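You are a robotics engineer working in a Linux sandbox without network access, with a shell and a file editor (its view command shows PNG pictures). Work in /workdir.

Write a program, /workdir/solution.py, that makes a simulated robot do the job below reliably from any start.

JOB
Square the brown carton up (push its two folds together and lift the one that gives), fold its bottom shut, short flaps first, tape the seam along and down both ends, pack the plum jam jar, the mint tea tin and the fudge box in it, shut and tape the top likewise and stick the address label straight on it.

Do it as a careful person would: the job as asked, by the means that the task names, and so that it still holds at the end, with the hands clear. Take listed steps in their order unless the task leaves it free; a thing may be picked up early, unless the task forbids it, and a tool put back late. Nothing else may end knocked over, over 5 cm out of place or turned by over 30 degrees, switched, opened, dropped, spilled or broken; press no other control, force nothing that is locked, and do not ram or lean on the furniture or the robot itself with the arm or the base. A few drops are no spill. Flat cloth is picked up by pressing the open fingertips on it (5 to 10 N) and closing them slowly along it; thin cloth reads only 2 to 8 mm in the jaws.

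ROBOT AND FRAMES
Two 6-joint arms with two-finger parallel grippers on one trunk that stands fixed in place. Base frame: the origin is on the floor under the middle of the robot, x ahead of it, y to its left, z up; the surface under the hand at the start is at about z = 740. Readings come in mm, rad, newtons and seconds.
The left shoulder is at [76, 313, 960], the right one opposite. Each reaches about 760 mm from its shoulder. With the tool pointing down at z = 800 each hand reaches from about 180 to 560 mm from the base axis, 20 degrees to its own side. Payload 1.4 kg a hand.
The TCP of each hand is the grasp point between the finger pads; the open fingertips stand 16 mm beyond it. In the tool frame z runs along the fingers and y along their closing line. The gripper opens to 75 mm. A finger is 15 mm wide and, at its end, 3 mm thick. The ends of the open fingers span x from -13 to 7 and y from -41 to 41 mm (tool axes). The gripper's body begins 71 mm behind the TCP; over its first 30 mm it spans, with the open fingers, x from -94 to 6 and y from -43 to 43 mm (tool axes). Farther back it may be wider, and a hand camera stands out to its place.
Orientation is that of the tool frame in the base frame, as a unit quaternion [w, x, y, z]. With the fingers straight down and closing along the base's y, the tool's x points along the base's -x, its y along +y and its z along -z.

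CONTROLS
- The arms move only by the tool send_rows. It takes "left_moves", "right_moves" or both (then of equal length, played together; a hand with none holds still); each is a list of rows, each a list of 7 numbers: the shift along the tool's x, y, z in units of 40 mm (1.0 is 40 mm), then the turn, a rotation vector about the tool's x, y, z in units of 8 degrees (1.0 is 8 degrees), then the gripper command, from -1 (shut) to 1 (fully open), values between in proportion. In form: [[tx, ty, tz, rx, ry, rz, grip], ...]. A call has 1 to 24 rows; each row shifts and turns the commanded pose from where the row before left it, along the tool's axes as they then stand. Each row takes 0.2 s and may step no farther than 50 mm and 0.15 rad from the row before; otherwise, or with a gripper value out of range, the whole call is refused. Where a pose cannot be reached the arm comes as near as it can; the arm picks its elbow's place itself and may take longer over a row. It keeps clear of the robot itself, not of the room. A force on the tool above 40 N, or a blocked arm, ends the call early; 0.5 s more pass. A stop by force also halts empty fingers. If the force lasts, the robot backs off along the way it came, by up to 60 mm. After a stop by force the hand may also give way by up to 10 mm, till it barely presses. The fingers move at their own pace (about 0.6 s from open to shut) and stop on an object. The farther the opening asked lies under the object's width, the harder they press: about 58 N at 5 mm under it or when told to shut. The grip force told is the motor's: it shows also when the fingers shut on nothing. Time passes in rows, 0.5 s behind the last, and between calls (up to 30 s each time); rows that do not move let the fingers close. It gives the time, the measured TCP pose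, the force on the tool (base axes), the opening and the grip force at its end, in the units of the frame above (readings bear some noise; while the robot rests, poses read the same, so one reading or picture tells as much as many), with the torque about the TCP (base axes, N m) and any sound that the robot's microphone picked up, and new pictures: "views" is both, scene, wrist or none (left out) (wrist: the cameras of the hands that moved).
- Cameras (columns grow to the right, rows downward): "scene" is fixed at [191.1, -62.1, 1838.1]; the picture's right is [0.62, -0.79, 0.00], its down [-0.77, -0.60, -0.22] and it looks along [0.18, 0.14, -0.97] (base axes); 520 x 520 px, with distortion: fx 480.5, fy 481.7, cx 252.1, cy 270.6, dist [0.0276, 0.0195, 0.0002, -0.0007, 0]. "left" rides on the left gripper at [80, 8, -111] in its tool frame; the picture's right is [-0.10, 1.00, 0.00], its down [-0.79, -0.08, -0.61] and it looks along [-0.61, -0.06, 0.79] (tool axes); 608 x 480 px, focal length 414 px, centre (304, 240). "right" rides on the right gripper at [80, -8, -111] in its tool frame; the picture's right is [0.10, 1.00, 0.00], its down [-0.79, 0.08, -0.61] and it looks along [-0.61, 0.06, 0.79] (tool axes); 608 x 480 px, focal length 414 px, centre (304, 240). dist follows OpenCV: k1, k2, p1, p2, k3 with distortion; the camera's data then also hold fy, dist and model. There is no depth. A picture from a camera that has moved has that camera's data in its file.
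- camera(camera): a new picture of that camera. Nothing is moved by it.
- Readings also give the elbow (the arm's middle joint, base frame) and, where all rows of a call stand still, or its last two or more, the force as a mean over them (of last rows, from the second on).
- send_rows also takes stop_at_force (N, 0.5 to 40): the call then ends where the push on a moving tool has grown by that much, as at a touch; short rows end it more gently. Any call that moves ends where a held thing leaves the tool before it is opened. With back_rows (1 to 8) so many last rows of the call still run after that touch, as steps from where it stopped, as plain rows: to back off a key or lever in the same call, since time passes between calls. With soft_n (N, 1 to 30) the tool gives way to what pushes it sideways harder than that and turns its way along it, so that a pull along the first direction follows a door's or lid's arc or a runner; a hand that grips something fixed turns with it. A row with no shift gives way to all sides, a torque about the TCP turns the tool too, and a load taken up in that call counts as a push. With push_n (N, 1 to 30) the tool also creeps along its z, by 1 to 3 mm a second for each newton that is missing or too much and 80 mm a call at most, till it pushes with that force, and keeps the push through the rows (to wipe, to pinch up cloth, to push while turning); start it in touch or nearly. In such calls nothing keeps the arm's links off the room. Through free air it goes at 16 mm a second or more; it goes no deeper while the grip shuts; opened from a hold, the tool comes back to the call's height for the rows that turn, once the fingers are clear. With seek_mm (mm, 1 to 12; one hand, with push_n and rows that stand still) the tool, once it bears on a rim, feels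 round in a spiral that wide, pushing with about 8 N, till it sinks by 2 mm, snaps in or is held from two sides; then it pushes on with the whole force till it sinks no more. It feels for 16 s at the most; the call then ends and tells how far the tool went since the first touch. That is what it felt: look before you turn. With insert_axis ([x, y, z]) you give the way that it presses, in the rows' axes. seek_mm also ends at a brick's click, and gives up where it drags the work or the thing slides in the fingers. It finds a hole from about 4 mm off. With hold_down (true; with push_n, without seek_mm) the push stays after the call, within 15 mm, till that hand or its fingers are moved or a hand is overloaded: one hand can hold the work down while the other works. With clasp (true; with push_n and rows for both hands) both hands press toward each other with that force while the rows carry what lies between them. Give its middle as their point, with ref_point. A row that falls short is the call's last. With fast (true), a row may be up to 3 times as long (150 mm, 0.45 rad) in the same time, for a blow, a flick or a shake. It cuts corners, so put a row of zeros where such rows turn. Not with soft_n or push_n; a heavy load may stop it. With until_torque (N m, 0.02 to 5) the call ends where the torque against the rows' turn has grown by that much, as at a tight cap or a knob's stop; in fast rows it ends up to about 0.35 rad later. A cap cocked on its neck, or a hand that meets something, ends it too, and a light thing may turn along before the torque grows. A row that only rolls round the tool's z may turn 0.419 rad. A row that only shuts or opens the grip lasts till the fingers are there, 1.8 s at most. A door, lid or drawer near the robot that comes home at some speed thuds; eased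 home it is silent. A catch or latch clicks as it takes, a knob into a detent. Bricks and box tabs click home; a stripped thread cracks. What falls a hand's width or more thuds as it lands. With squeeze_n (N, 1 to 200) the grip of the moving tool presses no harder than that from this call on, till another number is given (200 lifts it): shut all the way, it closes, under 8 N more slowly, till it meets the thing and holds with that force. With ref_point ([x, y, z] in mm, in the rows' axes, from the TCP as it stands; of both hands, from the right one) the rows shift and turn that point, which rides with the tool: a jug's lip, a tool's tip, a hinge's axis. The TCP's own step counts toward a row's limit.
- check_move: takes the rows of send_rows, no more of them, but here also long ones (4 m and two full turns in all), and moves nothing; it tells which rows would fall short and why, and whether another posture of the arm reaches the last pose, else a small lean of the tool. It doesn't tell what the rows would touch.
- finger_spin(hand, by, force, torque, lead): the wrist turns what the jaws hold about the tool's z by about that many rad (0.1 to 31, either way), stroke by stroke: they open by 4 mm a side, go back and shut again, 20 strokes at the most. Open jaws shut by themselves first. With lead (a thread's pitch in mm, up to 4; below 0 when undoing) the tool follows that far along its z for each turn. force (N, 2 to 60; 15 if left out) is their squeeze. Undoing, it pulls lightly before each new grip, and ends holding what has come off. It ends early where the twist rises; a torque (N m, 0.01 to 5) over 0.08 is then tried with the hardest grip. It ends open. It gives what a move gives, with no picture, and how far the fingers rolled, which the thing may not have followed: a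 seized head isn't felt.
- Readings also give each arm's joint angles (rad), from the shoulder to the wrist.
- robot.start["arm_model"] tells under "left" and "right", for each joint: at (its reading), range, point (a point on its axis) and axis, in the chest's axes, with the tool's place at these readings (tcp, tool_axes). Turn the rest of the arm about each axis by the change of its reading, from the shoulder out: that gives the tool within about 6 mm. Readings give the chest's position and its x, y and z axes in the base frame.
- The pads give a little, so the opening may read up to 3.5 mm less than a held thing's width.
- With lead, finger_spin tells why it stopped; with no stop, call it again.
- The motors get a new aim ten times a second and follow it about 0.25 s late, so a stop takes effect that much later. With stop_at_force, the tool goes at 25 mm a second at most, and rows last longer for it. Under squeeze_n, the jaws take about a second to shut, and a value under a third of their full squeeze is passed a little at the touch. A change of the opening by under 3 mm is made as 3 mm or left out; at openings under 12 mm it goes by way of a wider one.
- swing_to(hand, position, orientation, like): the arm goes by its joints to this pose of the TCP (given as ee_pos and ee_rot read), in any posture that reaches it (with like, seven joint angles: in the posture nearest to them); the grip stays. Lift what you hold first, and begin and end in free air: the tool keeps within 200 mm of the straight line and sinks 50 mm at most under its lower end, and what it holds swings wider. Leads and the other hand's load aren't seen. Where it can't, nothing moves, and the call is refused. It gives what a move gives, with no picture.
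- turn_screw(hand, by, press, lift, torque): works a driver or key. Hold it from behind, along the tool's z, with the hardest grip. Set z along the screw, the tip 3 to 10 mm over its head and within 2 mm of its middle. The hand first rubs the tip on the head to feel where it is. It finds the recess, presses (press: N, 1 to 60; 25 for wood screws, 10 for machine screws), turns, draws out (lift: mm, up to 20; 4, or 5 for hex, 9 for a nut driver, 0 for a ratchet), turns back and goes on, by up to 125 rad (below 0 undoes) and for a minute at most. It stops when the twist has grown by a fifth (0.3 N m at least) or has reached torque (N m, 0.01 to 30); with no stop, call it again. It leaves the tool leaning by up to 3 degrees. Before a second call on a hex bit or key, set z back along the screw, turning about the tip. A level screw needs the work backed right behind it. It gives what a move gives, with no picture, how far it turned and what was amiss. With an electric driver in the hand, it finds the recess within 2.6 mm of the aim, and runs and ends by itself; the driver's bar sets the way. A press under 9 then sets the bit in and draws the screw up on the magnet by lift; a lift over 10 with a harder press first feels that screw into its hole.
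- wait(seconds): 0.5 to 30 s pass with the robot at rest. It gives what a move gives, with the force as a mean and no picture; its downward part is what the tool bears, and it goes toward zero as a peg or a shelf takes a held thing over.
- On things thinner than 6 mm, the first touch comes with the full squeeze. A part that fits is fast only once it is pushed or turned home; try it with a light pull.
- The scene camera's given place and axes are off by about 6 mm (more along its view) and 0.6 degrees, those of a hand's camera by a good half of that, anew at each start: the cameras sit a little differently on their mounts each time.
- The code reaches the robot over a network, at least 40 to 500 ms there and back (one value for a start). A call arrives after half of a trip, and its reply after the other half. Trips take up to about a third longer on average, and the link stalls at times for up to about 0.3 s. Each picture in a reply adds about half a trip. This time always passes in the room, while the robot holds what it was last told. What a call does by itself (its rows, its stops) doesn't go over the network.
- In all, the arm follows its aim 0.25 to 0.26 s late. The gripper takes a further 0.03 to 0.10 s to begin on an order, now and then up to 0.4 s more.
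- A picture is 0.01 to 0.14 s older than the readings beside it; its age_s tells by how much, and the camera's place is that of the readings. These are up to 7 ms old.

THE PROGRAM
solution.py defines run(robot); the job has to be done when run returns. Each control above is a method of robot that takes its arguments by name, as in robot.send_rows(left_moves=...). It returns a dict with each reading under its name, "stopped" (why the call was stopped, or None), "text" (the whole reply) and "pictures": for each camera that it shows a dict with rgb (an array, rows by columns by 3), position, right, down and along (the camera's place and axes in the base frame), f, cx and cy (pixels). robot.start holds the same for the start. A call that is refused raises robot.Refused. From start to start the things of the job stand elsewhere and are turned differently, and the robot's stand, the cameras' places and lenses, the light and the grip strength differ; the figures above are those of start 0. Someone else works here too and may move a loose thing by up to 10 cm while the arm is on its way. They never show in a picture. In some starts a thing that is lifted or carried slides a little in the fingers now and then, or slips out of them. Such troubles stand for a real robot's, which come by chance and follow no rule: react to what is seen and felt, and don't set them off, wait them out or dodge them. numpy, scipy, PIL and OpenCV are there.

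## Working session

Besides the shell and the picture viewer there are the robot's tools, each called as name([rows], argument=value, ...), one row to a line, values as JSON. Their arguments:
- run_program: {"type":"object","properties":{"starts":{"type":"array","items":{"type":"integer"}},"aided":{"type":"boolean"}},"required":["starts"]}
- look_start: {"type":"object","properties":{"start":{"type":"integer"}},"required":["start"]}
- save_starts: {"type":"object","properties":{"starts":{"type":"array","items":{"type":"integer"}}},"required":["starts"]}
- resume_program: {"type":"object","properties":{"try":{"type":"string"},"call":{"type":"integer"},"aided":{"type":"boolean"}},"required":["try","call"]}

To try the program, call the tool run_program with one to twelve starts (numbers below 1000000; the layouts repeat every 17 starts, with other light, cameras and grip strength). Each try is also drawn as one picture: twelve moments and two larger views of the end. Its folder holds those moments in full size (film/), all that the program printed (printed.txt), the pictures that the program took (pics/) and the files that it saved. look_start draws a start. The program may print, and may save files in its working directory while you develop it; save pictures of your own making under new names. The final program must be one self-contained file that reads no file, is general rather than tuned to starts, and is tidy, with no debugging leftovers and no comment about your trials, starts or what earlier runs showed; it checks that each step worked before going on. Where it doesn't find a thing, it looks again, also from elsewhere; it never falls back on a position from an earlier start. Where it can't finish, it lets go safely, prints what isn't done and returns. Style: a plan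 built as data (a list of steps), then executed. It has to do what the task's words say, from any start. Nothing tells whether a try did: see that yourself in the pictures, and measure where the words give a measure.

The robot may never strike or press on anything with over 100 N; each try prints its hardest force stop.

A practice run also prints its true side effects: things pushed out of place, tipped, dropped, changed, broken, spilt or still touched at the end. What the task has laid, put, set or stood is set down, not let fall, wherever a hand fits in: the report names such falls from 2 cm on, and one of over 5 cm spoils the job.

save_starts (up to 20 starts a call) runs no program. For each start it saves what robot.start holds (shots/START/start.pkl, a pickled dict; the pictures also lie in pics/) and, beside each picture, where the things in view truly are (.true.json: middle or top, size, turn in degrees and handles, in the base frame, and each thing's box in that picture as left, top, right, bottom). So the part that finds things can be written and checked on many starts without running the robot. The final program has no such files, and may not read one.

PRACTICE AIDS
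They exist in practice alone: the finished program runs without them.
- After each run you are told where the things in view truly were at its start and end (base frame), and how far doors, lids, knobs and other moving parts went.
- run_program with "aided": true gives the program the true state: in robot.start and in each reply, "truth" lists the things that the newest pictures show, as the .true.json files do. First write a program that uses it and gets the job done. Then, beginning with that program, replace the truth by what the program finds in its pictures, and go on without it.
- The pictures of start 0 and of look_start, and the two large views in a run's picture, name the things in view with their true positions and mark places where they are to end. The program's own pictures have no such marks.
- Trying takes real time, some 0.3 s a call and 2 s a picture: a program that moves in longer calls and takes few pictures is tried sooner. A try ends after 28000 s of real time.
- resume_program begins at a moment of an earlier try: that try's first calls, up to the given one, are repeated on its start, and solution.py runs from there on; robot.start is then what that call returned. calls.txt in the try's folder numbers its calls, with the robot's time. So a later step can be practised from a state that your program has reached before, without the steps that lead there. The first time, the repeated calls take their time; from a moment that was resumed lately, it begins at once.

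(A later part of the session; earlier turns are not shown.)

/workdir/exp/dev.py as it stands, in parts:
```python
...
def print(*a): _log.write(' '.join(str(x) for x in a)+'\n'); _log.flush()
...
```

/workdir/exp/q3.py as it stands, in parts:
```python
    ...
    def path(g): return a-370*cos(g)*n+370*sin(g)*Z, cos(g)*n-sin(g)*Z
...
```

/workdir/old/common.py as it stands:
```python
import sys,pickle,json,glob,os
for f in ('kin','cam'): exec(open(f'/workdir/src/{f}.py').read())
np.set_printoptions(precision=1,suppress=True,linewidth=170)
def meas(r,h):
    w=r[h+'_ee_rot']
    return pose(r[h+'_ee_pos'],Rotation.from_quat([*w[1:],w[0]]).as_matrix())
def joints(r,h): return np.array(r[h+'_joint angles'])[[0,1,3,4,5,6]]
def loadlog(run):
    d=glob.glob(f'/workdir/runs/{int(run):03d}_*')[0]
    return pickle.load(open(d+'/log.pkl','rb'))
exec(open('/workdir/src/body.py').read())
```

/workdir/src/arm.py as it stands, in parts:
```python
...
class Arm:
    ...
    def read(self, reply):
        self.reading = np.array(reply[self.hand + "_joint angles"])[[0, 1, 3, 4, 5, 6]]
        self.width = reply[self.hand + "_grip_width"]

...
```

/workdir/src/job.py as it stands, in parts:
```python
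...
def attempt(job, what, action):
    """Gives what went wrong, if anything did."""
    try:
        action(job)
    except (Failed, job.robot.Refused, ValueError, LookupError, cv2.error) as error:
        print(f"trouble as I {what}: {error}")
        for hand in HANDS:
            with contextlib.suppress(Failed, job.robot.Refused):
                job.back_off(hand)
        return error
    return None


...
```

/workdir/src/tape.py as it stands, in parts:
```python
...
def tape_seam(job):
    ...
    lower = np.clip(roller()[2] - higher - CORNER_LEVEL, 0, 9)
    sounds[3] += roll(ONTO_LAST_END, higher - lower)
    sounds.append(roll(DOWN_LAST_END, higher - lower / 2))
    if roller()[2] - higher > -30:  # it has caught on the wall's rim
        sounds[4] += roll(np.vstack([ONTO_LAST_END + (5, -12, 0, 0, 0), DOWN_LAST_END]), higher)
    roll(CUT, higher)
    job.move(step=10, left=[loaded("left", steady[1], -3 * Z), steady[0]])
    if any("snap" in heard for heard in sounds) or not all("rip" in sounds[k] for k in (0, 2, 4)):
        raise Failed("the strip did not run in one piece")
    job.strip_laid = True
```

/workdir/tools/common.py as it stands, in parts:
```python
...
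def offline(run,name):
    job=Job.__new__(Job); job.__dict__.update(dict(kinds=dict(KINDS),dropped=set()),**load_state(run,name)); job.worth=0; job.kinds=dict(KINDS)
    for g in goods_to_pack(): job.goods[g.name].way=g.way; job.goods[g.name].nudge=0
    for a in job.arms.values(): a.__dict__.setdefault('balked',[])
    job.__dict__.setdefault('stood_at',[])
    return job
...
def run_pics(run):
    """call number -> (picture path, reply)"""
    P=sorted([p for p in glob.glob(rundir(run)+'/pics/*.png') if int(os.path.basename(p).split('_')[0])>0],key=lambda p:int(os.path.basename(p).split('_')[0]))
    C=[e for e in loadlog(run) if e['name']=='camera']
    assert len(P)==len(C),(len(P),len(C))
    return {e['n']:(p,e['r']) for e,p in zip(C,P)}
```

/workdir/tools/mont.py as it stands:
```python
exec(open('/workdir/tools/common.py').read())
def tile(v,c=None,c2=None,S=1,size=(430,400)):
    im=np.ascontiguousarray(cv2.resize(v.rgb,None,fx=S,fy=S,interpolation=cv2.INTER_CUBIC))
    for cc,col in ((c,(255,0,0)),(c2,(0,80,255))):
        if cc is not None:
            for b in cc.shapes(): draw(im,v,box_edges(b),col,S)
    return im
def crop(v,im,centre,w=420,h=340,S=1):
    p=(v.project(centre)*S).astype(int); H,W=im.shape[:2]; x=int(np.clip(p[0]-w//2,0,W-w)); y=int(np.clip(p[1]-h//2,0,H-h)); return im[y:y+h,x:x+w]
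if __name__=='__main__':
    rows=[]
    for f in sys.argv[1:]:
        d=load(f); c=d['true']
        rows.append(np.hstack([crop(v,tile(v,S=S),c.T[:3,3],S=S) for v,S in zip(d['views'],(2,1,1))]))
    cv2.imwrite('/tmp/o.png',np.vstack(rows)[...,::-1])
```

```bash
cd /workdir && cat src/watch.py; head -20 tools/tapes.py; head -12 tools/endpic.py
```

```text
# ---------------------------------------------------------------- watching the carton

PANEL_CORNERS = np.array([[(-a, 0, low), (-a, 0, high), (a, 0, high), (a, 0, low)] for a, low, high in
                          [*zip(WALL_LENGTH / 2 + 2, -HALF_DEPTH, HALF_DEPTH), *((a / 2 - BOARD, 0, FLAP) for a in np.tile(WALL_LENGTH, 2))]])
FLAP_ANGLES = np.arange(-30.0, 106, 3)


def brownness(view):
    """For each pixel, from -1 to 1, whether it shows board, which is redder in the shade."""
    red, blue, light = np.moveaxis(tints(view.rgb) - view.tint, -1, 0)
    shade = np.clip(-0.7 - light, 0, 1)
    off = np.hypot((red - 0.37 - 0.1 * shade) / (0.07 + 0.1 * shade), (blue + 0.15 + 0.3 * shade) / (0.09 + 0.3 * shade))
    return np.float32(np.maximum(np.tanh(2 * (1.5 - off)), likeness(view, ORANGE) * 2 - 1) * view.mask)


class CartonFit:
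    """The carton in its pictures. It keeps to the side that it stands on; free are x, y, yaw, shear and the upper flaps."""

    def __init__(self, views, expected, start=None):
        self.views, self.expected, self.given = views, expected, start or expected
        self.lies, self.open = abs(self.given.T[2, 1]) > 0.5, bool(self.given.T[2, 2] > 0.9 and expected.flaps[:4].min() < 80)
        self.start = np.r_[self.given.base() if self.lies else (*self.given.T[:2, 3], 0), self.given.shear, self.given.flaps[:4]]
        self.browns = [cv2.resize(brownness(v), None, fx=0.25, fy=0.25, interpolation=cv2.INTER_AREA) for v in views]

    def parts(self, x):
        x = np.moveaxis(x, -1, 0)
        T = lying_pose(x[:3], x[3]) if self.lies else flat(*x[:3]) @ shifted(self.given.T, -self.given.T[:3, 3] * (1, 1, 0))
        return T, x[3], np.stack(np.broadcast_arrays(*x[4:], *self.given.flaps[4:]), -1)

    def carton(self, x):
        return Carton(*self.parts(x))

    def corners(self, x, depth=BOARD):
        T, shear, flaps = self.parts(x)
        frames = T[..., None, :, :] @ panel_frames(shear, flaps)
        return (PANEL_CORNERS - depth * Y) @ np.swapaxes(frames[..., :3, :3], -1, -2) + frames[..., None, :3, 3]

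    def outline(self, x):
        outer, inner = loop(self.corners(x)), loop(self.corners(x, 0))
        return np.concatenate([e.reshape(len(x), -1, 2, 3) for e in (outer[:, :4], outer[:, 4:, :3], inner[:, 4:, :3])], 1)

    def cover(self, x, layers=None):
        """How much brown the carton covers in the pictures, less what it covers of other colours, in dm2."""
        corners, score = self.corners(x, BOARD / 2), np.zeros(len(x))
        for view, brown in zip(self.views, layers or self.browns):
            scale = (4 * norm(self.given.T[:3, 3] - view.T[:3, 3]) / view.K[0, 0] / 100) ** 2
            for n, panels in enumerate(((view.project(corners) - 1.5) * 4).astype(np.int32)):
                filled = np.zeros_like(brown)
                for panel in panels:
                    cv2.fillConvexPoly(filled, panel, 1, shift=4)
                score[n] += scale * np.vdot(filled, brown)
        return score

    def roughly(self, reach):
        """The carton by its colour alone, and how brown it shows (up to 1)."""
        spread = vec(reach, reach, reach / 3, 30 if self.lies else 3, *[25 if self.open else 1] * 4)
        rng, mean, cov = np.random.default_rng(2), self.start, np.diag(np.square(spread))
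        for n in range(12):
            x = rng.multivariate_normal(mean, cov, 150 if n else 15 * reach)
            x[0], x[:, 3] = mean, np.maximum(x[:, 3], 2)
            x[:, :2] = np.clip(x[:, :2], self.start[:2] - 2 * reach, self.start[:2] + 2 * reach)
            best = x[np.argsort(0.02 * np.sum(((x - self.start) / spread) ** 2, 1) - self.cover(x))[:20]]
            mean, cov = best.mean(0), 0.7 * np.cov(best.T) + 0.3 * cov
        return self.carton(mean), self.cover(best[:1])[0] / (self.cover(best[:1], [abs(brown) for brown in self.browns])[0] + 0.1)

    def by_edges(self, x, spread):
        dead_flat = self.lies and x[3] < 6.5
        free = np.r_[1, 1, 1, not dead_flat, [self.open] * 4]
        x = np.where(free, x, np.r_[x[:3], 2, self.expected.flaps[:4]])
        return fit_outline(self.views, self.outline, x, spread * np.maximum(free, 1e-3), lambda x: self.carton(x).shapes(), 9, 150)

    def flap_angle(self, x, k):
        """The angle at which a flap's edges show best, where they are in sight and no other edge runs along them."""
        options = np.tile(x, (len(FLAP_ANGLES), 1))
        options[:, 4 + k] = FLAP_ANGLES
        edges = loop(self.corners(options, BOARD / 2))
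        points, tangents = along_segments(edges[:, 4 + k, :3], 7)
        others = along_segments(np.delete(edges[0], 4 + k, 0).reshape(1, -1, 2, 3), 3)[0][0]
        covers = self.carton(x).shapes(but=(4 + k,))
        score = 30 * self.cover(options) - np.minimum(abs(FLAP_ANGLES - self.expected.flaps[k]), 20) / 7
        for view in self.views:
            seen = in_sight(view, points.reshape(-1, 3), covers).reshape(points.shape[:2])
            taken = cdist(view.project(points[seen]), view.project(np.vstack([others[in_sight(view, others, covers)], 9e3 * Z]))).min(1) < 2.5
            strength = edge_strength(view, points, tangents, 1.3)[seen] - 0.12
            score += np.bincount(np.nonzero(seen)[0], np.where(taken, np.minimum(strength, 0.04), strength), len(score))
        return FLAP_ANGLES[score.argmax()]

    def refined(self, x):
        for spread in (vec(5, 5, 2.5, 3, *[5] * 4), vec(2.5, 2.5, 1, 2, *[3] * 4)):
            for k in (0, 2, 1, 3) * self.open:
                x[4 + k] = self.flap_angle(x, k)
            x, score = self.by_edges(x, spread)
        return self.carton(x), score

    def closely(self):
        """The carton by its edges, and how well they show."""
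        starts = [self.start.copy(), self.by_edges(self.start, vec(7, 7, 3, 3, *[8] * 4))[0]]
        return max(map(self.refined, starts), key=lambda option: option[1])


def guesses_at(job):
    """How the carton may stand: as it was meant to, as it stood before a turn, or toppled off its end."""
    carton, guesses = job.carton, [job.carton]
    if abs(job.seen.T[2] - carton.T[2])[:3].max() > 0.5:
        guesses.append(job.seen)
    if abs(carton.T[2, 0]) > 0.5:
        place = *(carton.T[:2, 3] + 60 * carton.T[:2, 2]), bearing(carton.T[:, 2])
        guesses.append(Carton(upright(place, True), 90, np.roll(carton.flaps, 4)))
    return guesses


def see_carton(job):
    """Look at the carton from afar, then from above on both sides; it may not be as it was meant to be."""
    if job.seen is job.carton and job.seen_at == job.moves:
        return
    clear_hands(job)
    free = [hand for hand in HANDS if not job.arms[hand].holds]
    views = [job.look(camera) for camera in ("scene", *free)]
    guesses, options = guesses_at(job), []
    for reach in (30, 70):
        if not any(option[2] > 0.75 for option in options):
            options += [(guess, *CartonFit(views, guess).roughly(reach)) for guess in guesses]
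    guess, carton, _ = max(options, key=lambda option: option[2])
    job.expect(carton)
    middle = corners(carton).mean(0)
    for hand in free:
        with contextlib.suppress(Failed):
            views.append(job.look_at(hand, middle, 430, bearing(middle - arm_base(hand)) + 15 * SIDE[hand], 55))
    fits = [CartonFit(views, guess, carton).closely()]
    if fits[0][1] < 0.25:
        fits += [CartonFit(views, guess, CartonFit(views, guess).roughly(70)[0]).closely() for guess in guesses]
    carton, score = max(fits, key=lambda fit: fit[1])
    if score < 0.18:
        job.expect(guesses[0])
        raise Failed("the carton does not stand as it should")
    job.expect(carton)
    job.seen, job.seen_at, job.views = carton, job.moves, views


def tape_shows(job):
    """Whether the board is more orange on both sides of the seam, all along it, than farther out."""
    spots = apply(seam_of(job.carton), np.array([[(x, y, 0) for x in range(-90, 91, 10)] for y in (-7, 7, -52, 52)]))
    steepness = np.array([unit(view.T[:3, 3] - spots[0, 9])[2] for view in job.views])
    blues = np.array([view.sample(spots, np.where(view.mask, tints(view.rgb)[..., 1], np.nan), np.nan)
                      for view in itertools.compress(job.views, steepness >= min(0.5, steepness.max()))])
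    less_blue = blues[:, 2:] - blues[:, :2] > 0.09
    return less_blue.any(0).mean(1).min() > 0.8


def see_tape(job):
    see_carton(job)
    if job.carton.flaps[:4].min() > 80 and not tape_shows(job):
        with contextlib.suppress(Failed):
            job.views.append(job.look_at("left", seam_of(job.carton)[:3, 3], 250, dip=62))
        if not tape_shows(job):
            job.strip_laid = False
            job.expect(folded(job.carton, {0: HALF_SHUT, 2: HALF_SHUT}))
            see_carton(job)


# ---------------------------------------------------------------- watching what is held

GUN_PLATE = np.array([(59, 43, -29), (163, 43, -29), (242, -27, -29), (236, -35, -29), (189, -26, -29), (59, -13, -29)], float)


def look_at_held(job, hand, point, yaws):
    """The other hand's pictures of what a hand holds."""
    views = []
    for yaw in yaws:
        with contextlib.suppress(Failed):
            views.append(job.look_at(OTHER[hand], point, 290, yaw, 25))
    job.park(OTHER[hand])
    return views


def fit_held(job, views, frames, spread, edges, solid):
    """How a held thing has slid or swung between the pads; frames places it for such moves."""
    x, score = fit_outline(views, lambda x: carried(frames(x), edges), 0 * spread, spread,
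                           lambda x: [*job.things["carton"], *solid(frames(x))], 16, 300)
    return x * (score > 0.15)


def gun_edges(eyes):
    drums = ((54.5, ROLL), (12, ROLLER))
    rims = [loop(circle(radius, z, 24) + centre) for radius, centre in drums for z in (-25, 25)]
    return np.vstack([*rims, loop(circle(37.6, 25, 24) + ROLL), loop(GUN_PLATE), *(sides(radius, -25, 25, eyes, centre) for radius, centre in drums)])


def gun_solids(G):
    return [Cylinder(G @ pose(ROLL), (109, 109, 50)), Box(G @ pose(5 * X), (108, 23, 28)),
            Box(G @ pose((112, 13, -27.5)), (105, 54, 2)), Box(G @ pose((185, -8, -27.5), rz(-25)), (90, 25, 2))]


def see_gun_in_hand(job):
    """The gun can slide along its handle and swing sideways; whatever else the fit finds is the camera's error."""
    def moved(x):
        return pose(x[..., :3] + GUN_GRIPPED, from_rotvec(x[..., 3:])) @ pose(-GUN_GRIPPED)

    arm = job.arms["right"]
    G = arm.pose @ GUN_AS_TAKEN
    views = look_at_held(job, "right", apply(G, ROLL + 30 * X), (-70, -25))
    edges = gun_edges(apply(inv(G), np.reshape([view.T[:3, 3] for view in views], (-1, 3))))
    slip = moved(fit_held(job, views, lambda x: G @ moved(x), vec(6, 3, 3, 1.2, 6, 1.2), edges, gun_solids) * (1, 0, 0, 0, 1, 0))
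    astray = norm(apply(slip, ROLLER) - ROLLER)
    job.gun_in_hand = GUN_AS_TAKEN @ slip if astray > 6 else GUN_AS_TAKEN
    arm.load = placed(job.gun_in_hand, GUN_BALLS)
    if astray > 22:
        raise Failed("the gun has swung round in the fingers")


def see_goods_in_hand(job, hand, goods):
    def frames(x):
        return T @ pose(x[..., :3], ry(x[..., 3])) @ held

    arm, kind = job.arms[hand], KINDS[goods.name]
    T, held = arm.pose, inv(goods.grasp)
    F = T @ held
    views = [job.look(hand), *look_at_held(job, hand, apply(F, goods.size[2] / 2 * Z), [bearing(F[:, 0]) - 80 * SIDE[hand]])]
    edges = kind.outline(apply(inv(F), [view.T[:3, 3] for view in views]))
    held = inv(T) @ frames(fit_held(job, views, frames, vec(8, 2, 7, 4), edges, kind.shapes))
    goods.grasp, arm.load = inv(held), placed(held, goods.balls())
exec(open('/workdir/tools/roller.py').read().split("def trace")[0])
def passes(run):
    tr=[l.split() for l in open(rundir(run)+'/trace.txt')]; name={int(l[0]):l[1].split(':')[0] for l in tr}; L={e['n']:e for e in loadlog(run)}
    for f in sorted(glob.glob(rundir(run)+'/data/*gunheld.pkl')):
        d=load(f); n0=int(os.path.basename(f)[:4]); job=offline(run,sorted(glob.glob(rundir(run)+'/state_*'))[-1].split('_')[-1][:-4]); job.carton=d['carton']; job._tc=None; o=[]; prev=None; k=0
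        for n in range(n0,n0+45):
            if n not in L or name.get(n) not in('roll','tape_seam','brace','travel','hold_shut','swing'): 
                if n>n0+12: break
                continue
            r=L[n]['r']; t={x['name']:x for x in r.get('truth',[])}
            try: c=carton_of(job,t)
            except Exception: continue
            S=inv(seam_of(c)); G=S@fk('right',joints(r,'right')+job.arms['right'].offset)@GUN_AS_TAKEN; g=t.get('blue tape gun')
            P=apply(S@fk('left',joints(r,'left')+job.arms['left'].offset),TIP)
            if name[n]=='brace' and not o: o+=['L',prev.round()[:2],P.round()]
            if P[2]>30: prev=P
            if name[n]=='roll' and g:
                h,m=apply(S,g['handles'][0][:3])-G[:3,3],apply(S,g['centre'])-apply(G,(93.5,16,0)); p=apply(G,ROLLER)+m+(m-h)*1.4; k+=1
                s=''.join(w[0] for w in re.findall(r'\w+',r.get('heard') or ''))
                if k in(1,) or 's' in s and k<9: o+=[p.round(),s]
import sys,glob,cv2,numpy as np
T=[]
for r in sys.argv[1:]:
    n,s=r.split('_'); P=sorted(glob.glob(f'/workdir/runs/{int(n):03d}_start{s}/pics/*t.png'),key=lambda f:int(f.split('/')[-1].split('_')[0]))
    T.append(np.hstack([cv2.imread(f)[0:330,90:520] for f in P[-2:]]))
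while len(T)%2: T.append(0*T[0])
cv2.imwrite('/tmp/o.png',np.vstack([np.hstack(T[i:i+2]) for i in range(0,len(T),2)]))
```

```bash
cd /workdir && sed -n 20,40p tools/tapes.py; cat tools/roller.py | head -40; awk '$1>=640 && $1<=662 || $1>=712 && $1<=735' runs/120_start413/trace.txt | cut -c1-200
```

```text
                if k in(1,) or 's' in s and k<9: o+=[p.round(),s]
                if k==3: o+=['L',P.round()[0]]
        tidy(run,'top' if d['carton'].taped else 'bot',*o)
if __name__=='__main__':
    for d in sorted(glob.glob('/workdir/runs/%03d_start*'%int(sys.argv[1]))): passes(sys.argv[1]+'_'+d.split('start')[1])
exec(open('/workdir/tools/mont.py').read().split("if __name__")[0])
exec(open('/workdir/exp/aid.py').read().split("def cstr")[0])
def trace(run,a,b,state):
    job=offline(run,state); c=job.carton; T={}
    for e in loadlog(run):
        r=e['r']; t={x['name']:x for x in r.get('truth',[])}
        if not a<=e['n']<=b or e['name']!='send_rows': continue
        g=t.get('blue tape gun'); o=[]
        try: c=carton_of(job,t)
        except Exception: o.append('?')
        S=inv(seam_of(c)); R=fk('right',joints(r,'right')+job.arms['right'].offset); G=S@R@GUN_AS_TAKEN
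        if g:
            h,m=apply(S,g['handles'][0][:3]),apply(S,g['centre']); o+=['dh',(h-G[:3,3]).round(),'dm',(m-apply(G,(93.5,16,0))).round()]
        L=apply(S@fk('left',joints(r,'left')+job.arms['left'].offset),TIP)
        tidy(e['n'],'R',apply(G,ROLLER).round(),*o,'L',L.round() if L[2]<90 else '',c.flaps[[0,2]].round(),c.T[:2,3].round(),r.get('heard') or '')
if __name__=='__main__':
    for a in eval(sys.argv[1]): print(a); trace(*a)
640 roll:1987 t1405 r [ 599.9 35.7 1049.6] F[-0.4 -0.3 -0.6] w22
641 brace:1994 t1406 l [378.3 87.9 845.4] F[ 0.4 0.1 -13.4] w30
642 roll:1987 t1412 r [ 550.1 51.3 1051.2] F[-0.5 0.3 -6.4] w22
643 roll:1987 t1414 r [ 525.8 58.5 1052.4] F[ 0.2 1.2 -6.9] w22
644 tape_seam:2010 t1416 l [382.1 87.6 896.6] F[0.1 0. 0.3] w30
645 follow:752 t1419 l [ 297.8 346.5 1081.6] F[ 0.2 0.1 -0.8] w0
646 roll:1987 t1425 r [ 377.7 110.3 1035.8] F[-2. 0.1 -7.3] w22
647 roll:1987 t1428 r [ 296.8 135.4 1013.4] F[ 1.2 4.7 -8.5] w22
648 follow:752 t1432 l [509.9 50.7 893.8] F[ 0.4 -1.3 -1.3] w0
649 tape_seam:2016 t1434 l [506.1 44.9 852.3] F[-0.3 0.5 -0.5] w0
650 brace:1994 t1437 l [494.6 49.3 845.5] F[ -0.6 0.4 -12.7] w0
651 roll:1987 t1442 r [219.7 160.3 973.8] F[ 0.2 0.2 -2.1] w22
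652 roll:1987 t1444 r [220.5 159. 967.3] F[ 0. 0. -1.8] w22
653 roll:1987 t1446 r [235.2 151.9 963.4] F[ 5.4 -1.6 -1.9] w22
654 roll:1987 t1448 r [234.7 152.8 934.4] F[ 6. -0.5 -3. ] w22
655 roll:1987 t1454 r [283.2 142.1 988. ] F[ 4.5 6.6 -4.2] w22
656 roll:1987 t1454 r [278.5 144. 989.9] F[ 4.5 6.8 -4.2] w22
657 tape_seam:2025 t1458 l [504.1 46.3 891.2] F[-0.1 0.5 0.4] w0
658 follow:752 t1464 r [ 577.3 -240. 1089.2] F[-1. -0.2 -1.6] w22
659 follow:752 t1469 r [ 422.8 -529. 864.5] F[-1.9 0.9 1.8] w22
660 follow:752 t1471 r [ 390. -495. 828.4] F[-0.3 0.8 0.4] w22
661 put_gun_down:1531 t1472 r [ 386.2 -493. 795.8] F[-0.5 0.6 0.7] w22
662 put_gun_down:1531 t1474 r [ 384. -490.9 776.5] F[-0.4 0.3 0.5] w22
712 roll:1987 t1574 r [ 578.9 42.2 1019.7] F[-9.2 -1.3 -0.8] w22
713 roll:1987 t1578 r [ 594.9 39. 1055.5] F[-0.3 -0.8 0.4] w22
714 brace:1994 t1579 l [295.6 137.3 774.4] F[0.5 0.4 0.4] w29
715 roll:1987 t1585 r [ 558.6 44.3 1044.3] F[-3.7 0.1 -4.8] w22
716 roll:1987 t1586 r [ 543.9 48.1 1043.5] F[-4.4 0.2 -4.7] w22
717 tape_seam:2010 t1589 l [340.9 111.9 856.8] F[ 0.9 -0.2 -1.2] w29
718 follow:752 t1592 l [ 297.3 346.6 1083.7] F[ 2.2 0.1 -2.5] w0
719 roll:1987 t1598 r [ 385.2 103.1 1025.9] F[-3.6 1.6 -4.8] w22
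720 roll:1987 t1601 r [ 306.8 131.3 1001.7] F[-1.2 5.2 -6.1] w22
721 follow:752 t1604 l [503.3 47.1 896.5] F[-0.4 0.3 -0.1] w0
722 tape_seam:2016 t1606 l [503.5 44. 852. ] F[0.8 0.2 0.2] w0
723 brace:1994 t1610 l [466.7 77.9 784.5] F[0.3 0.4 0.7] w0
724 roll:1987 t1615 r [218. 175.1 994.6] F[ 1.2 2.4 -2.8] w22
725 roll:1987 t1616 r [218.4 175.4 993.3] F[ 1.3 2.7 -3.3] w22
726 roll:1987 t1619 r [262.2 142.1 959. ] F[ 0.4 1.8 -2. ] w22
727 roll:1987 t1621 r [267.6 143. 948.9] F[ 0.5 3.7 -4.9] w22
728 roll:1987 t1626 r [267.8 142.4 949.2] F[ 0.5 3.8 -4.7] w22
729 roll:1987 t1632 r [ 320.1 129.6 1002.7] F[-2.5 8.3 -3.9] w22
730 roll:1987 t1633 r [ 318.7 130.1 1002.3] F[-6.5 3.6 -2.5] w22
731 tape_seam:2025 t1636 l [502.7 46.3 891.7] F[0.4 0.3 0.9] w0
732 follow:752 t1642 r [ 562.8 -238.2 1058.6] F[ 2.9 0.7 -0.9] w22
733 follow:752 t1647 r [ 382.8 -493.6 824.8] F[ 0.8 0.5 -1.2] w22
734 put_gun_down:1531 t1649 r [ 381.8 -492.5 795.1] F[ 0.2 0.4 -0.4] w22
735 put_gun_down:1531 t1650 r [ 379.4 -491. 774.5] F[ 0.3 0.2 -0.4] w22
```

```bash
cd /workdir && python3 tools/roller.py '[("120_413",630,657,"27"),("120_413",703,730,"27"),("120_414",636,660,"27"),("120_419",695,704,"27")]' | cut -c1-170
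```

```text
('120_413', 630, 657, '27')
630 R [-160 -3 -45] dh [1 -0 -1] dm [1 1 -1] L [47 52] [473 53] 
631 R [-160 -3 -45] dh [1 -0 -1] dm [1 1 -1] L [47 52] [473 53] 
632 R [-160 -3 -45] dh [1 -0 -1] dm [1 -0 -1] L [80 1 82] [47 52] [473 53] 
633 R [-160 -3 -45] dh [1 -0 -1] dm [1 -0 -1] L [82 1 70] [47 52] [473 53] 
634 R [-161 -3 -44] dh [2 -0 -1] dm [1 -0 -1] L [90 -2 6] [90 90] [472 53] 
635 R [-157 -2 -42] dh [2 -0 -1] dm [1 -0 -1] L [90 -2 6] [90 90] [473 53] 
636 R [-153 -3 -42] dh [1 -0 -1] dm [0 -0 -0] L [90 -2 6] [90 90] [473 53] 
637 R [-150 -0 -44] dh [2 0 1] dm [1 0 -0] L [90 -2 6] [90 90] [473 53] 
638 R [-150 -1 -43] dh [2 0 -2] dm [1 0 -1] L [90 -2 6] [90 90] [473 53] 
639 R [-119 1 -18] dh [-1 1 1] dm [-5 1 2] L [90 -2 6] [90 90] [472 53] rip, rip
640 R [-134 -7 5] dh [4 -1 0] dm [3 -1 0] L [90 -2 6] [90 90] [472 53] 
641 R [-134 -7 5] dh [4 -1 0] dm [3 -1 0] L [93 -1 4] [90 90] [472 53] 
642 R [-71 1 8] dh [1 0 3] dm [-0 -0 2] L [93 -1 4] [90 90] [473 53] rip, rip
643 R [-48 2 9] dh [2 0 2] dm [-1 -0 2] L [92 -1 5] [90 90] [472 53] rip
644 R [-47 2 8] dh [1 0 2] dm [-1 -0 2] L [89 -2 55] [90 90] [472 53] 
645 R [-47 2 8] dh [1 0 2] dm [-1 0 2] L [90 90] [472 53] 
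646 R [27 -2 10] dh [3 0 -1] dm [1 -0 1] L [90 90] [472 53] rip, rip, rip
647 R [75 3 9] dh [3 -0 0] dm [2 -0 2] L [90 90] [472 53] rip, rip
648 R [75 3 10] dh [4 0 -1] dm [2 -0 1] L [-40 -6 53] [90 90] [472 53] 
649 R [76 3 9] dh [3 0 -1] dm [2 0 2] L [-38 0 12] [90 90] [472 53] 
650 R [76 3 9] dh [3 0 -1] dm [2 0 2] L [-26 0 5] [90 90] [472 53] 
651 R [137 6 -14] dh [5 -0 -4] dm [4 -1 -2] L [-26 -1 4] [90 90] [472 53] rip
652 R [136 8 -20] dh [6 -0 -4] dm [5 -1 -2] L [-26 -0 4] [90 90] [472 53] 
653 R [118 13 -22] dh [9 -0 -3] dm [8 -3 -2] L [-26 -0 4] [90 90] [472 53] rip
654 R [119 11 -52] dh [8 -0 -2] dm [7 -2 -1] L [-25 1 4] [90 90] [472 53] rip, snap, rip
655 R [144 -3 -45] dh [3 0 -2] dm [2 0 -2] L [-25 1 5] [90 90] [472 53] snap
656 R [149 -4 -43] dh [3 0 -3] dm [2 0 -3] L [-25 1 5] [90 90] [472 53] 
657 R [149 -4 -43] dh [3 -0 -3] dm [3 0 -2] L [-36 -0 50] [90 90] [472 53] 
('120_413', 703, 730, '27')
703 R [-160 -2 -43] dh [1 1 0] dm [1 2 0] L [90 90] [472 53] 
704 R [-160 -2 -43] dh [1 1 0] dm [1 2 0] L [90 90] [472 53] 
705 R [-160 -2 -43] dh [1 1 0] dm [1 2 0] L [82 -2 82] [90 90] [472 53] 
706 R [-159 -2 -44] dh [2 1 2] dm [0 2 1] L [82 -3 69] [90 90] [472 53] 
707 R [-160 -2 -42] dh [2 1 1] dm [1 2 -0] L [131 -10 -36] [90 90] [472 53] 
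708 R [-155 -1 -46] dh [2 1 1] dm [1 2 0] L [131 -10 -36] [90 90] [472 53] 
709 R [-151 -2 -44] dh [2 1 1] dm [1 2 1] L [131 -10 -36] [90 90] [472 53] 
710 R [-149 -3 -42] dh [1 1 1] dm [1 2 2] L [132 -11 -36] [90 90] [472 53] 
711 R [-149 -4 -41] dh [1 1 0] dm [1 2 0] L [162 -17 -62] [90 90] [472 53] 
712 R [-121 2 -22] dh [-2 2 1] dm [-4 3 2] L [139 -17 -63] [90 90] [449 60] rip, rip
713 R [-153 -8 12] dh [4 -1 2] dm [4 -0 2] L [139 -16 -63] [90 90] [449 61] 
714 R [-154 -9 13] dh [4 -1 1] dm [4 0 1] L [162 -19 -70] [90 90] [449 61] 
715 R [-116 7 2] dh [-0 2 2] dm [-1 2 3] L [161 -18 -70] [90 90] [447 61] rip
716 R [-115 8 1] dh [-0 2 3] dm [-2 2 4] L [152 -17 -70] [90 90] [438 64] 
717 R [-115 8 1] dh [0 2 4] dm [-2 2 4] L [100 -9 14] [90 90] [438 64] 
718 R [-115 8 2] dh [0 1 3] dm [-2 2 4] L [90 90] [438 65] 
719 R [-117 14 3] dh [3 1 0] dm [1 2 2] L [90 90] [352 105] 
720 R [-120 20 3] dh [4 1 0] dm [2 1 2] L [90 90] [313 130] 
721 R [-119 20 3] dh [4 1 -0] dm [2 2 2] L [-213 -18 56] [90 90] [313 130] 
722 R [-120 20 3] dh [4 1 -0] dm [2 2 2] L [-215 -16 11] [90 90] [313 130] 
723 R [-120 20 3] dh [4 1 -0] dm [2 2 2] L [-167 -27 -58] [90 90] [313 130] 
724 R [-62 2 12] dh [6 1 -2] dm [5 2 -0] L [-189 -28 -58] [90 90] [295 145] 
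725 R [-62 -0 11] dh [6 2 -2] dm [4 2 0] L [-189 -28 -58] [90 90] [295 145] 
726 R [-132 37 -5] dh [8 1 -2] dm [7 1 -1] L [-188 -28 -60] [90 90] [295 145] rip, snap
727 R [-137 31 -14] dh [4 1 -2] dm [3 1 -0] L [-188 -28 -60] [90 90] [295 145] 
728 R [-138 33 -14] dh [4 1 -2] dm [4 1 1] L [-188 -28 -60] [90 90] [295 145] 
729 R [-124 27 -20] dh [2 2 -2] dm [0 2 0] L [-195 -6 -60] [90 90] [294 155] 
730 R [-123 27 -20] dh [2 1 -0] dm [-1 2 2] L [-195 -5 -60] [90 90] [294 155] 
('120_414', 636, 660, '27')
636 R [-160 -1 -43] dh [5 0 -2] dm [4 -0 -1] L [91 3 4] [90 90] [458 56] 
637 R [-158 1 -41] dh [5 0 -3] dm [4 -0 -1] L [91 3 4] [90 90] [458 56] 
638 R [-152 -1 -43] dh [4 0 -2] dm [2 -0 -1] L [91 3 4] [90 90] [458 56] 
639 R [-153 -1 -44] dh [5 0 -1] dm [3 -1 -0] L [91 3 4] [90 90] [458 56] 
640 R [-153 -1 -44] dh [5 0 -1] dm [3 -1 -0] L [92 3 5] [90 90] [458 56] 
641 R [-119 5 -18] dh [2 2 -1] dm [-2 1 1] L [91 3 5] [90 90] [458 56] rip, rip, rip
642 R [-135 -1 6] dh [8 -1 -1] dm [5 -2 -0] L [92 3 5] [90 90] [458 56] 
643 R [-135 -1 6] dh [8 -1 -1] dm [5 -2 -0] L [94 5 3] [90 90] [458 56] 
644 R [-67 4 9] dh [4 1 2] dm [2 -0 2] L [94 5 3] [90 90] [458 56] rip, rip
645 R [-51 5 9] dh [5 1 1] dm [2 -1 2] L [94 5 3] [90 90] [458 56] rip
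646 R [-50 5 9] dh [5 1 1] dm [2 -1 1] L [93 1 53] [90 90] [458 56] 
647 R [-49 5 9] dh [4 1 2] dm [1 0 2] L [90 90] [458 56] 
648 R [27 3 10] dh [5 1 -1] dm [2 -0 0] L [90 90] [458 56] rip, rip, rip
649 R [73 6 10] dh [5 2 -3] dm [3 0 -1] L [90 90] [458 56] rip
650 R [73 7 10] dh [5 1 -3] dm [3 -0 -1] L [-83 -6 54] [90 90] [458 56] 
651 R [73 7 9] dh [5 1 -3] dm [3 -0 0] L [-78 -0 8] [90 90] [458 56] 
652 R [74 6 10] dh [4 2 -4] dm [3 1 -0] L [-73 -1 -1] [90 90] [458 56] 
653 R [134 9 -5] dh [8 2 -7] dm [6 -1 -4] L [-73 -1 -1] [90 90] [458 56] rip
654 R [133 9 -11] dh [8 1 -6] dm [7 -1 -4] L [-73 -1 -1] [90 90] [458 56] 
655 R [118 10 -15] dh [10 2 -5] dm [9 -1 -4] L [-73 -1 -1] [90 90] [458 56] rip
656 R [118 8 -45] dh [9 1 -5] dm [9 -1 -3] L [-73 -1 -1] [90 90] [458 56] rip
657 R [140 -2 -42] dh [6 1 -5] dm [5 1 -5] L [-73 -1 -0] [90 90] [458 56] snap
658 R [143 -3 -40] dh [6 1 -6] dm [4 1 -5] L [-73 -1 -0] [90 90] [458 56] 
659 R [143 -3 -40] dh [6 1 -6] dm [4 1 -4] L [-76 -0 49] [90 90] [458 56] 
660 R [143 -3 -40] dh [6 1 -5] dm [4 1 -4] L [90 90] [458 56] 
('120_419', 695, 704, '27')
695 R [81 -6 11] dh [2 4 -2] dm [-0 4 -0] L [90 90] [477 -80] rip, rip
696 R [82 -5 10] dh [1 3 -2] dm [-0 4 0] L [-19 -4 56] [90 90] [477 -80] 
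697 R [82 -5 10] dh [1 3 -2] dm [-0 4 0] L [-18 -2 11] [90 90] [477 -80] 
698 R [82 -5 10] dh [2 4 -2] dm [-0 4 0] L [-5 0 4] [90 90] [477 -80] 
699 R [142 -4 -17] dh [4 4 -4] dm [3 3 -1] L [-6 1 4] [90 90] [477 -80] rip
700 R [121 2 -16] dh [6 4 -4] dm [5 3 -3] L [-6 1 4] [90 90] [477 -80] rip
701 R [121 3 -49] dh [6 3 -3] dm [5 2 -2] L [-6 1 4] [90 90] [477 -80] rip
702 R [147 -8 -46] dh [2 4 -3] dm [2 6 -3] L [-6 1 4] [90 90] [477 -80] snap, rip, snap, rip, snap, rip, snap, rip
703 R [151 -8 -44] dh [2 3 -4] dm [1 6 -3] L [-5 1 4] [90 90] [477 -80] 
704 R [151 -8 -44] dh [2 3 -3] dm [1 5 -3] L [-17 -2 53] [90 90] [477 -80] 
```

```bash
cd /workdir && awk '$1>=761 && $1<=812 && $2!~/^look/' runs/120_start413/trace.txt | cut -c1-160; grep -n "def carton_of" -A22 exp/aid.py
```

```text
761 follow:752 t1706 l [342.7 254. 857.6] F[-0. -2. -1.7] w0
762 follow:752 t1709 l [356.2 261.3 822.4] F[ 0.5 -2. -1.3] w0
763 follow:752 t1714 r [248. 42.6 804.6] F[ 0.5 3. -2.2] w0
764 clamp_and_carry:1640 t1716 l [345.4 246.4 819.9] F[-0. -1. -0.3] w0 r [256.2 59.2 807.5] F[-0.4 -1.3 1.1] w0
765 clamp_and_carry:1640 t1717 l [342.8 236.6 821.5] F[-0.2 0.7 -0.1] w0 r [257.6 66.1 808. ] F[-0.3 -0.9 0.4] w0
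766 clamp_and_carry:1640 t1718 l [339.1 231.6 820. ] F[ 0.1 -0.5 0. ] w0 r [261.6 73.5 807.5] F[ 0.2 0.1 -0.3] w0
767 clamp_and_carry:1644 t1720 l [335.2 225.1 821.8] F[-2.2 -5.7 0.1] w0 r [266.6 80.5 812.1] F[2.3 4.5 0.5] w0
768 clamp_and_carry:1645 t1725 l [469.1 103.3 822.8] F[-1.1 0.9 0.5] w0 r [434.5 -20.8 817.9] F[ 0.1 -0.3 0. ] w0
769 clamp_and_carry:1646 t1727 l [488. 155.6 823.8] F[ 0.3 0.3 -0.1] w0 r [423.1 -72.9 803.6] F[ 0. -0.1 0.5] w0
770 follow:752 t1733 l [ 351.2 301.2 1034.8] F[0.1 0.2 0.4] w0
771 follow:752 t1736 l [ 296.6 346.1 1083.5] F[ 0.9 -0.2 -0.8] w0
772 follow:752 t1740 r [ 300.3 -342.8 1078.2] F[-1.9 -0.5 2.4] w0
776 follow:752 t1744 l [243.2 208. 987.7] F[ 0. -0.1 1.2] w75
778 follow:752 t1747 r [ 262.5 -56.9 1004.6] F[-0.3 -0.2 1. ] w75
780 follow:752 t1755 l [331.3 219.9 876.9] F[-0.2 0.2 -0.1] w0
781 follow:752 t1759 l [365.6 233.1 835.2] F[-0.3 -0.2 0.1] w0
782 follow:752 t1764 r [251.8 39.3 834.1] F[-0.1 4. -2.2] w0
783 follow:752 t1766 r [221.1 34.9 818. ] F[-0.2 3.7 -1.7] w0
784 clamp_and_carry:1640 t1767 l [354.3 220.2 834.7] F[-0.2 0.6 0.2] w0 r [231.8 49.7 822.5] F[-0.3 1.5 -0.7] w0
785 clamp_and_carry:1640 t1768 l [349.1 214. 834.4] F[ 0.4 -0.4 -0.4] w0 r [235.1 56.6 823.4] F[-0.2 1.1 -0.8] w0
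786 clamp_and_carry:1640 t1769 l [345.5 208.7 835.7] F[ 0.8 -1. -0.8] w0 r [239. 64.2 821.7] F[-0.1 -1.1 0.3] w0
787 clamp_and_carry:1644 t1771 l [339.7 202.5 835.4] F[-3.6 -5.4 0.2] w0 r [248.5 69.3 825.6] F[ 3.4 6.7 -0.5] w0
788 clamp_and_carry:1645 t1776 l [470.1 105.9 835.2] F[-0.5 -0.4 0.2] w0 r [431.1 -24.7 826.1] F[0.9 0.8 0.5] w0
789 clamp_and_carry:1646 t1779 l [490.1 156.4 839.8] F[-0.1 0. -0.2] w0 r [421. -73.5 820.4] F[0.6 0.2 0.2] w0
790 follow:752 t1784 l [ 351.2 298.1 1035.4] F[-0.1 0. -0.5] w0
791 follow:752 t1787 l [ 297. 345.5 1082.7] F[ 0. -0.1 0.1] w0
792 follow:752 t1791 r [ 299.2 -346.5 1078. ] F[ 0.9 0. -0.7] w0
796 follow:752 t1794 l [ 229.6 226.8 1004.9] F[-0.5 0.9 2.4] w75
798 follow:752 t1797 r [ 272.1 -97.8 1006.2] F[-0. -0.4 0.5] w75
800 follow:752 t1806 l [381.7 173.6 877. ] F[-0.5 -2. -1.3] w0
801 follow:752 t1808 l [403.5 184.9 840.1] F[-0.4 -2.6 -1. ] w0
802 follow:752 t1811 r [291.9 -29.3 822.2] F[0.4 0.5 0.6] w0
803 clamp_and_carry:1640 t1812 l [392.5 170.7 832.1] F[ 0.3 -1.3 -0.5] w0 r [299.2 -15.6 823.3] F[ 0.2 -0.4 0.5] w0
804 clamp_and_carry:1640 t1814 l [389.4 161.7 835.7] F[-0.1 -0.6 -0.3] w0 r [300.8 -8.8 822. ] F[-0.4 -1.6 0.9] w0
805 clamp_and_carry:1640 t1815 l [386.7 153.8 836. ] F[ 0.4 0.1 -0.1] w0 r [304.6 -4.2 823.1] F[ 0.1 1.5 -0.9] w0
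806 clamp_and_carry:1644 t1817 l [383.2 148. 834.3] F[-3.6 -5.2 0.6] w0 r [307.9 4.8 825.9] F[2.2 3.5 0.8] w0
807 clamp_and_carry:1645 t1820 l [464.3 107.9 835.7] F[-0.1 -1.3 0.3] w0 r [425.9 -20.3 829.6] F[-0.1 -1.2 0.2] w0
808 clamp_and_carry:1646 t1823 l [486. 155. 838.9] F[ 0.3 0.6 -0.2] w0 r [419.8 -68.5 820.5] F[-0.5 -1.4 0.7] w0
809 follow:752 t1828 l [ 339.6 320.2 1053.8] F[-0.7 0.4 0.6] w0
810 follow:752 t1830 l [ 299.9 346. 1084.2] F[-1.1 -0. 1. ] w0
811 follow:752 t1834 r [ 305. -343.7 1082.9] F[-3.1 -0.4 3.6] w0
27:def carton_of(job,t):
28-    T,sh,fl=true_carton(t,getattr(job,'_tc',None)); job._tc=(sh,fl)
29-    V=[Carton(T,sh,fl),Carton(T@turned(rx(180)),180-sh,fl[[6,5,4,7,2,1,0,3]])]
30-    V+=[Carton(c.T@turned(rz(180)),c.shear,c.flaps[[2,3,0,1,6,7,4,5]]) for c in V]
31-    return min(V,key=lambda c:gap(c.T,job.carton.T)[1])
32-def cstr(c): return ' '.join(f"at {c.T[:3,3].round()} x{(c.T[:3,0]*100).round()} z{(c.T[:3,2]*100).round()} sh{c.shear:.0f} fl{c.flaps.astype(int)}".replace('.','').split())
33-def peek(job,cams=('scene',),say=True):
34-    t={}
35-    for c in cams: t.update(truth(job,c))
36-    c=carton_of(job,t)
37-    if say: print('  ',job.robot.n,cstr(c))
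38-    return c
39-def keep(job,kind,**d):
40-    os.makedirs('data',exist_ok=True)
41-    with open(f'data/{job.robot.n:04d}_{kind}.pkl','wb') as f: _P(f).dump(dict(d,step=getattr(job,'_what',''),things=job.things,places=dict(job.places),poses={h:a.pose for h,a in job.arms.items()}))
42-def true_places(t):
43-    P={n:vec(*t[n]['centre'][:2],t[n]['yaw']) for n in (FUDGE,JAR,TIN) if n in t}
44-    if 'gift tray' in t: P['tray']=vec(*t['gift tray']['centre'][:2],t['gift tray']['yaw'])
45-    if 'address label' in t: e=t['address label']; P['feeder']=vec(*apply(flat(*e['centre'][:2],e['yaw']+90),-57*X)[:2],e['yaw']+90)
46-    if 'blue tape gun' in t: e=t['blue tape gun']; P['gun']=vec(*e['handles'][0][:2],e['yaw'])
47-    return P
48-def miss(job,name):
49-    p=true_places(all_truth(job)).get(name)
```

View /workdir/runs/120_start413/film.png

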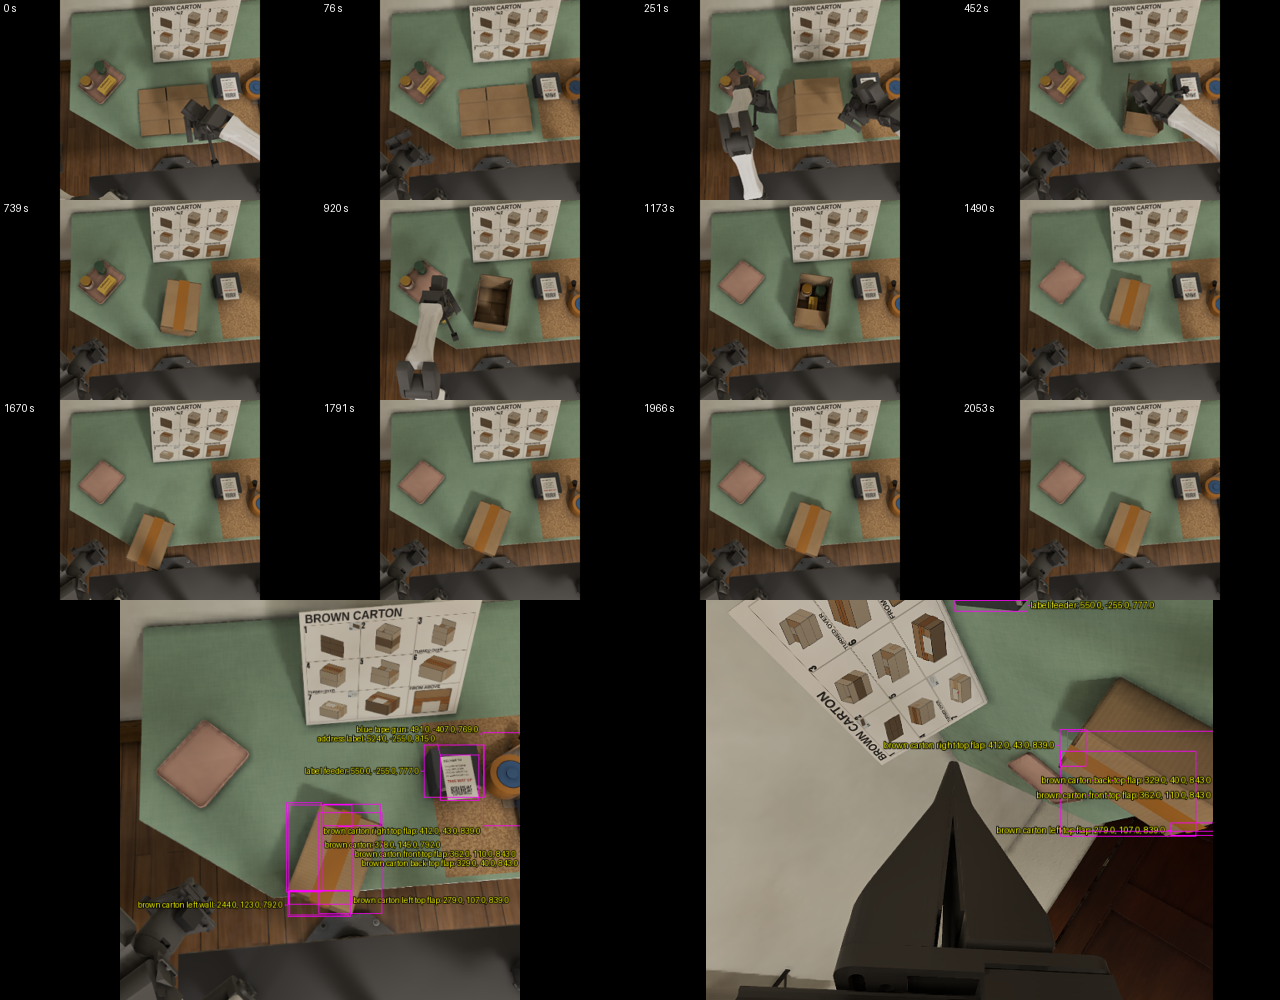

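```bash
cd /workdir && cat > /tmp/v.py <<'E'
exec(open('/workdir/tools/common.py').read())
from PIL import Image
T=[]
for run,lo,hi in eval(sys.argv[1]):
    P=run_pics(run); job=offline(run,'27'); 
    for n,(p,r) in P.items():
        if lo<=n<=hi and 'scene' not in p:
            print(n,os.path.basename(p)); T.append(cv2.imread(p))
T=T[-4:]
while len(T)%2: T.append(0*T[0])
cv2.imwrite('/tmp/o.png',np.vstack([np.hstack(T[i:i+2]) for i in range(0,len(T),2)]))
E
python3 /tmp/v.py '[("120_413",674,679),("120_419",718,730)]'
```

```text
674 717_right.png
676 719_left.png
678 721_right.png
725 770_right.png
727 772_right.png
730 775_right.png
```

```bash
cd /workdir && python3 - <<'E'
import cv2,numpy as np
d='runs/120_start413/pics/'
cv2.imwrite('/tmp/o.png',np.hstack([cv2.imread(d+'719_left.png')[40:400,80:530],cv2.imread(d+'721_right.png')[40:400,80:530]]))
E
```

```text
(no output)
```

View /tmp/o.png

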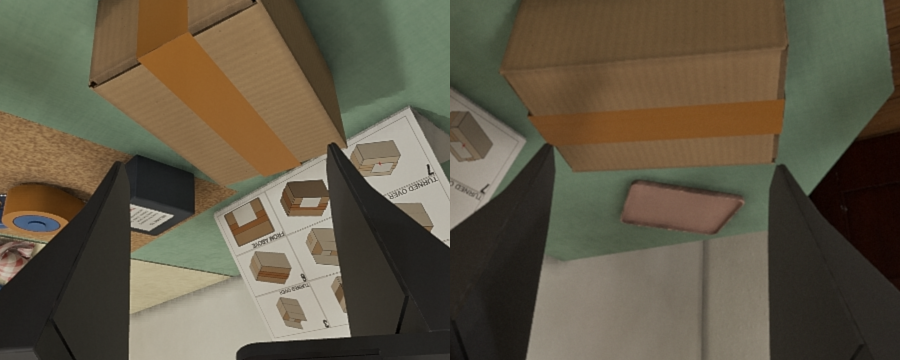

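```bash
cd /workdir && python3 - <<'E'
import cv2,numpy as np
d='runs/120_start413/pics/'
a=cv2.imread(d+'719_left.png')[0:200,130:400]
cv2.imwrite('/tmp/o.png',cv2.resize(a[::-1,::-1],None,fx=3,fy=3,interpolation=cv2.INTER_CUBIC))
E
```

```text
(no output)
```

View /tmp/o.png

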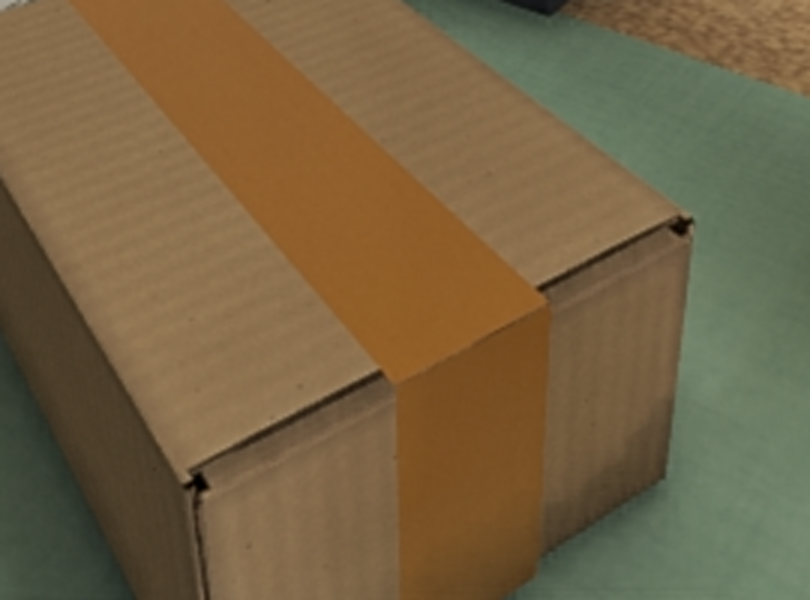

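```bash
cd /workdir && for d in runs/1[0-2][0-9]_start*; do [ -f $d/out.txt ] && grep -B3 "did not run in one piece\|does not take" $d/out.txt | grep -v "gun \[" | tr '\n' ' ' | sed "s/trouble as I//g; s/the strip did not run in one piece/X;/g; s/  */ /g; s|^|${d#runs/} |" | cut -c1-230 | grep . ; done; grep -c "" /dev/null; cat runs/1[0-2][0-9]_start*/out.txt | grep -c "^-- \(14\|28\) "; for d in runs/1[0-2][0-9]_start*; do [ -f $d/out.txt ] && grep -h "heard: .*snap" $d/out.txt; done | sed 's/.*heard: //' | sort | uniq -c | sort -rn
```

```text
100_start193  roller [-116.8 -1.6 -20.3] [88.1 -1.7 1.1] NOTE 710 heard: snap tape the top: X; 
105_start218  404 see_near gun True [ 249.4 -512.1 28.7] err [ 0.4 -5.1 -0.3] NOTE 447 heard: snap tape the bottom: X; -- NOTE 503 heard: snap, rip, rip NOTE 518 heard: snap tape the bottom: X; -- NOTE 575 heard: snap, rip, rip NO
109_start234  681 see_near gun True [-180.8 -572.8 -52.2] err [-5.8 -3.8 0.8] NOTE 725 heard: snap tape the top: X; 
120_start413  NOTE 654 heard: rip, snap, rip NOTE 655 heard: snap tape the top: X; -- -- 28 tape the top NOTE 726 heard: rip, snap tape the top: X; 
0
107
     90 snap
      8 snap, rip, snap
      5 snap, rip, snap, rip, snap, rip, snap
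      4 rip, snap
      2 snap, rip, snap, rip, snap
      2 snap, rip, rip
      2 rip, rip, snap
      1 snap, rip, snap, rip, snap, rip, snap, rip
      1 rip, snap, rip
```

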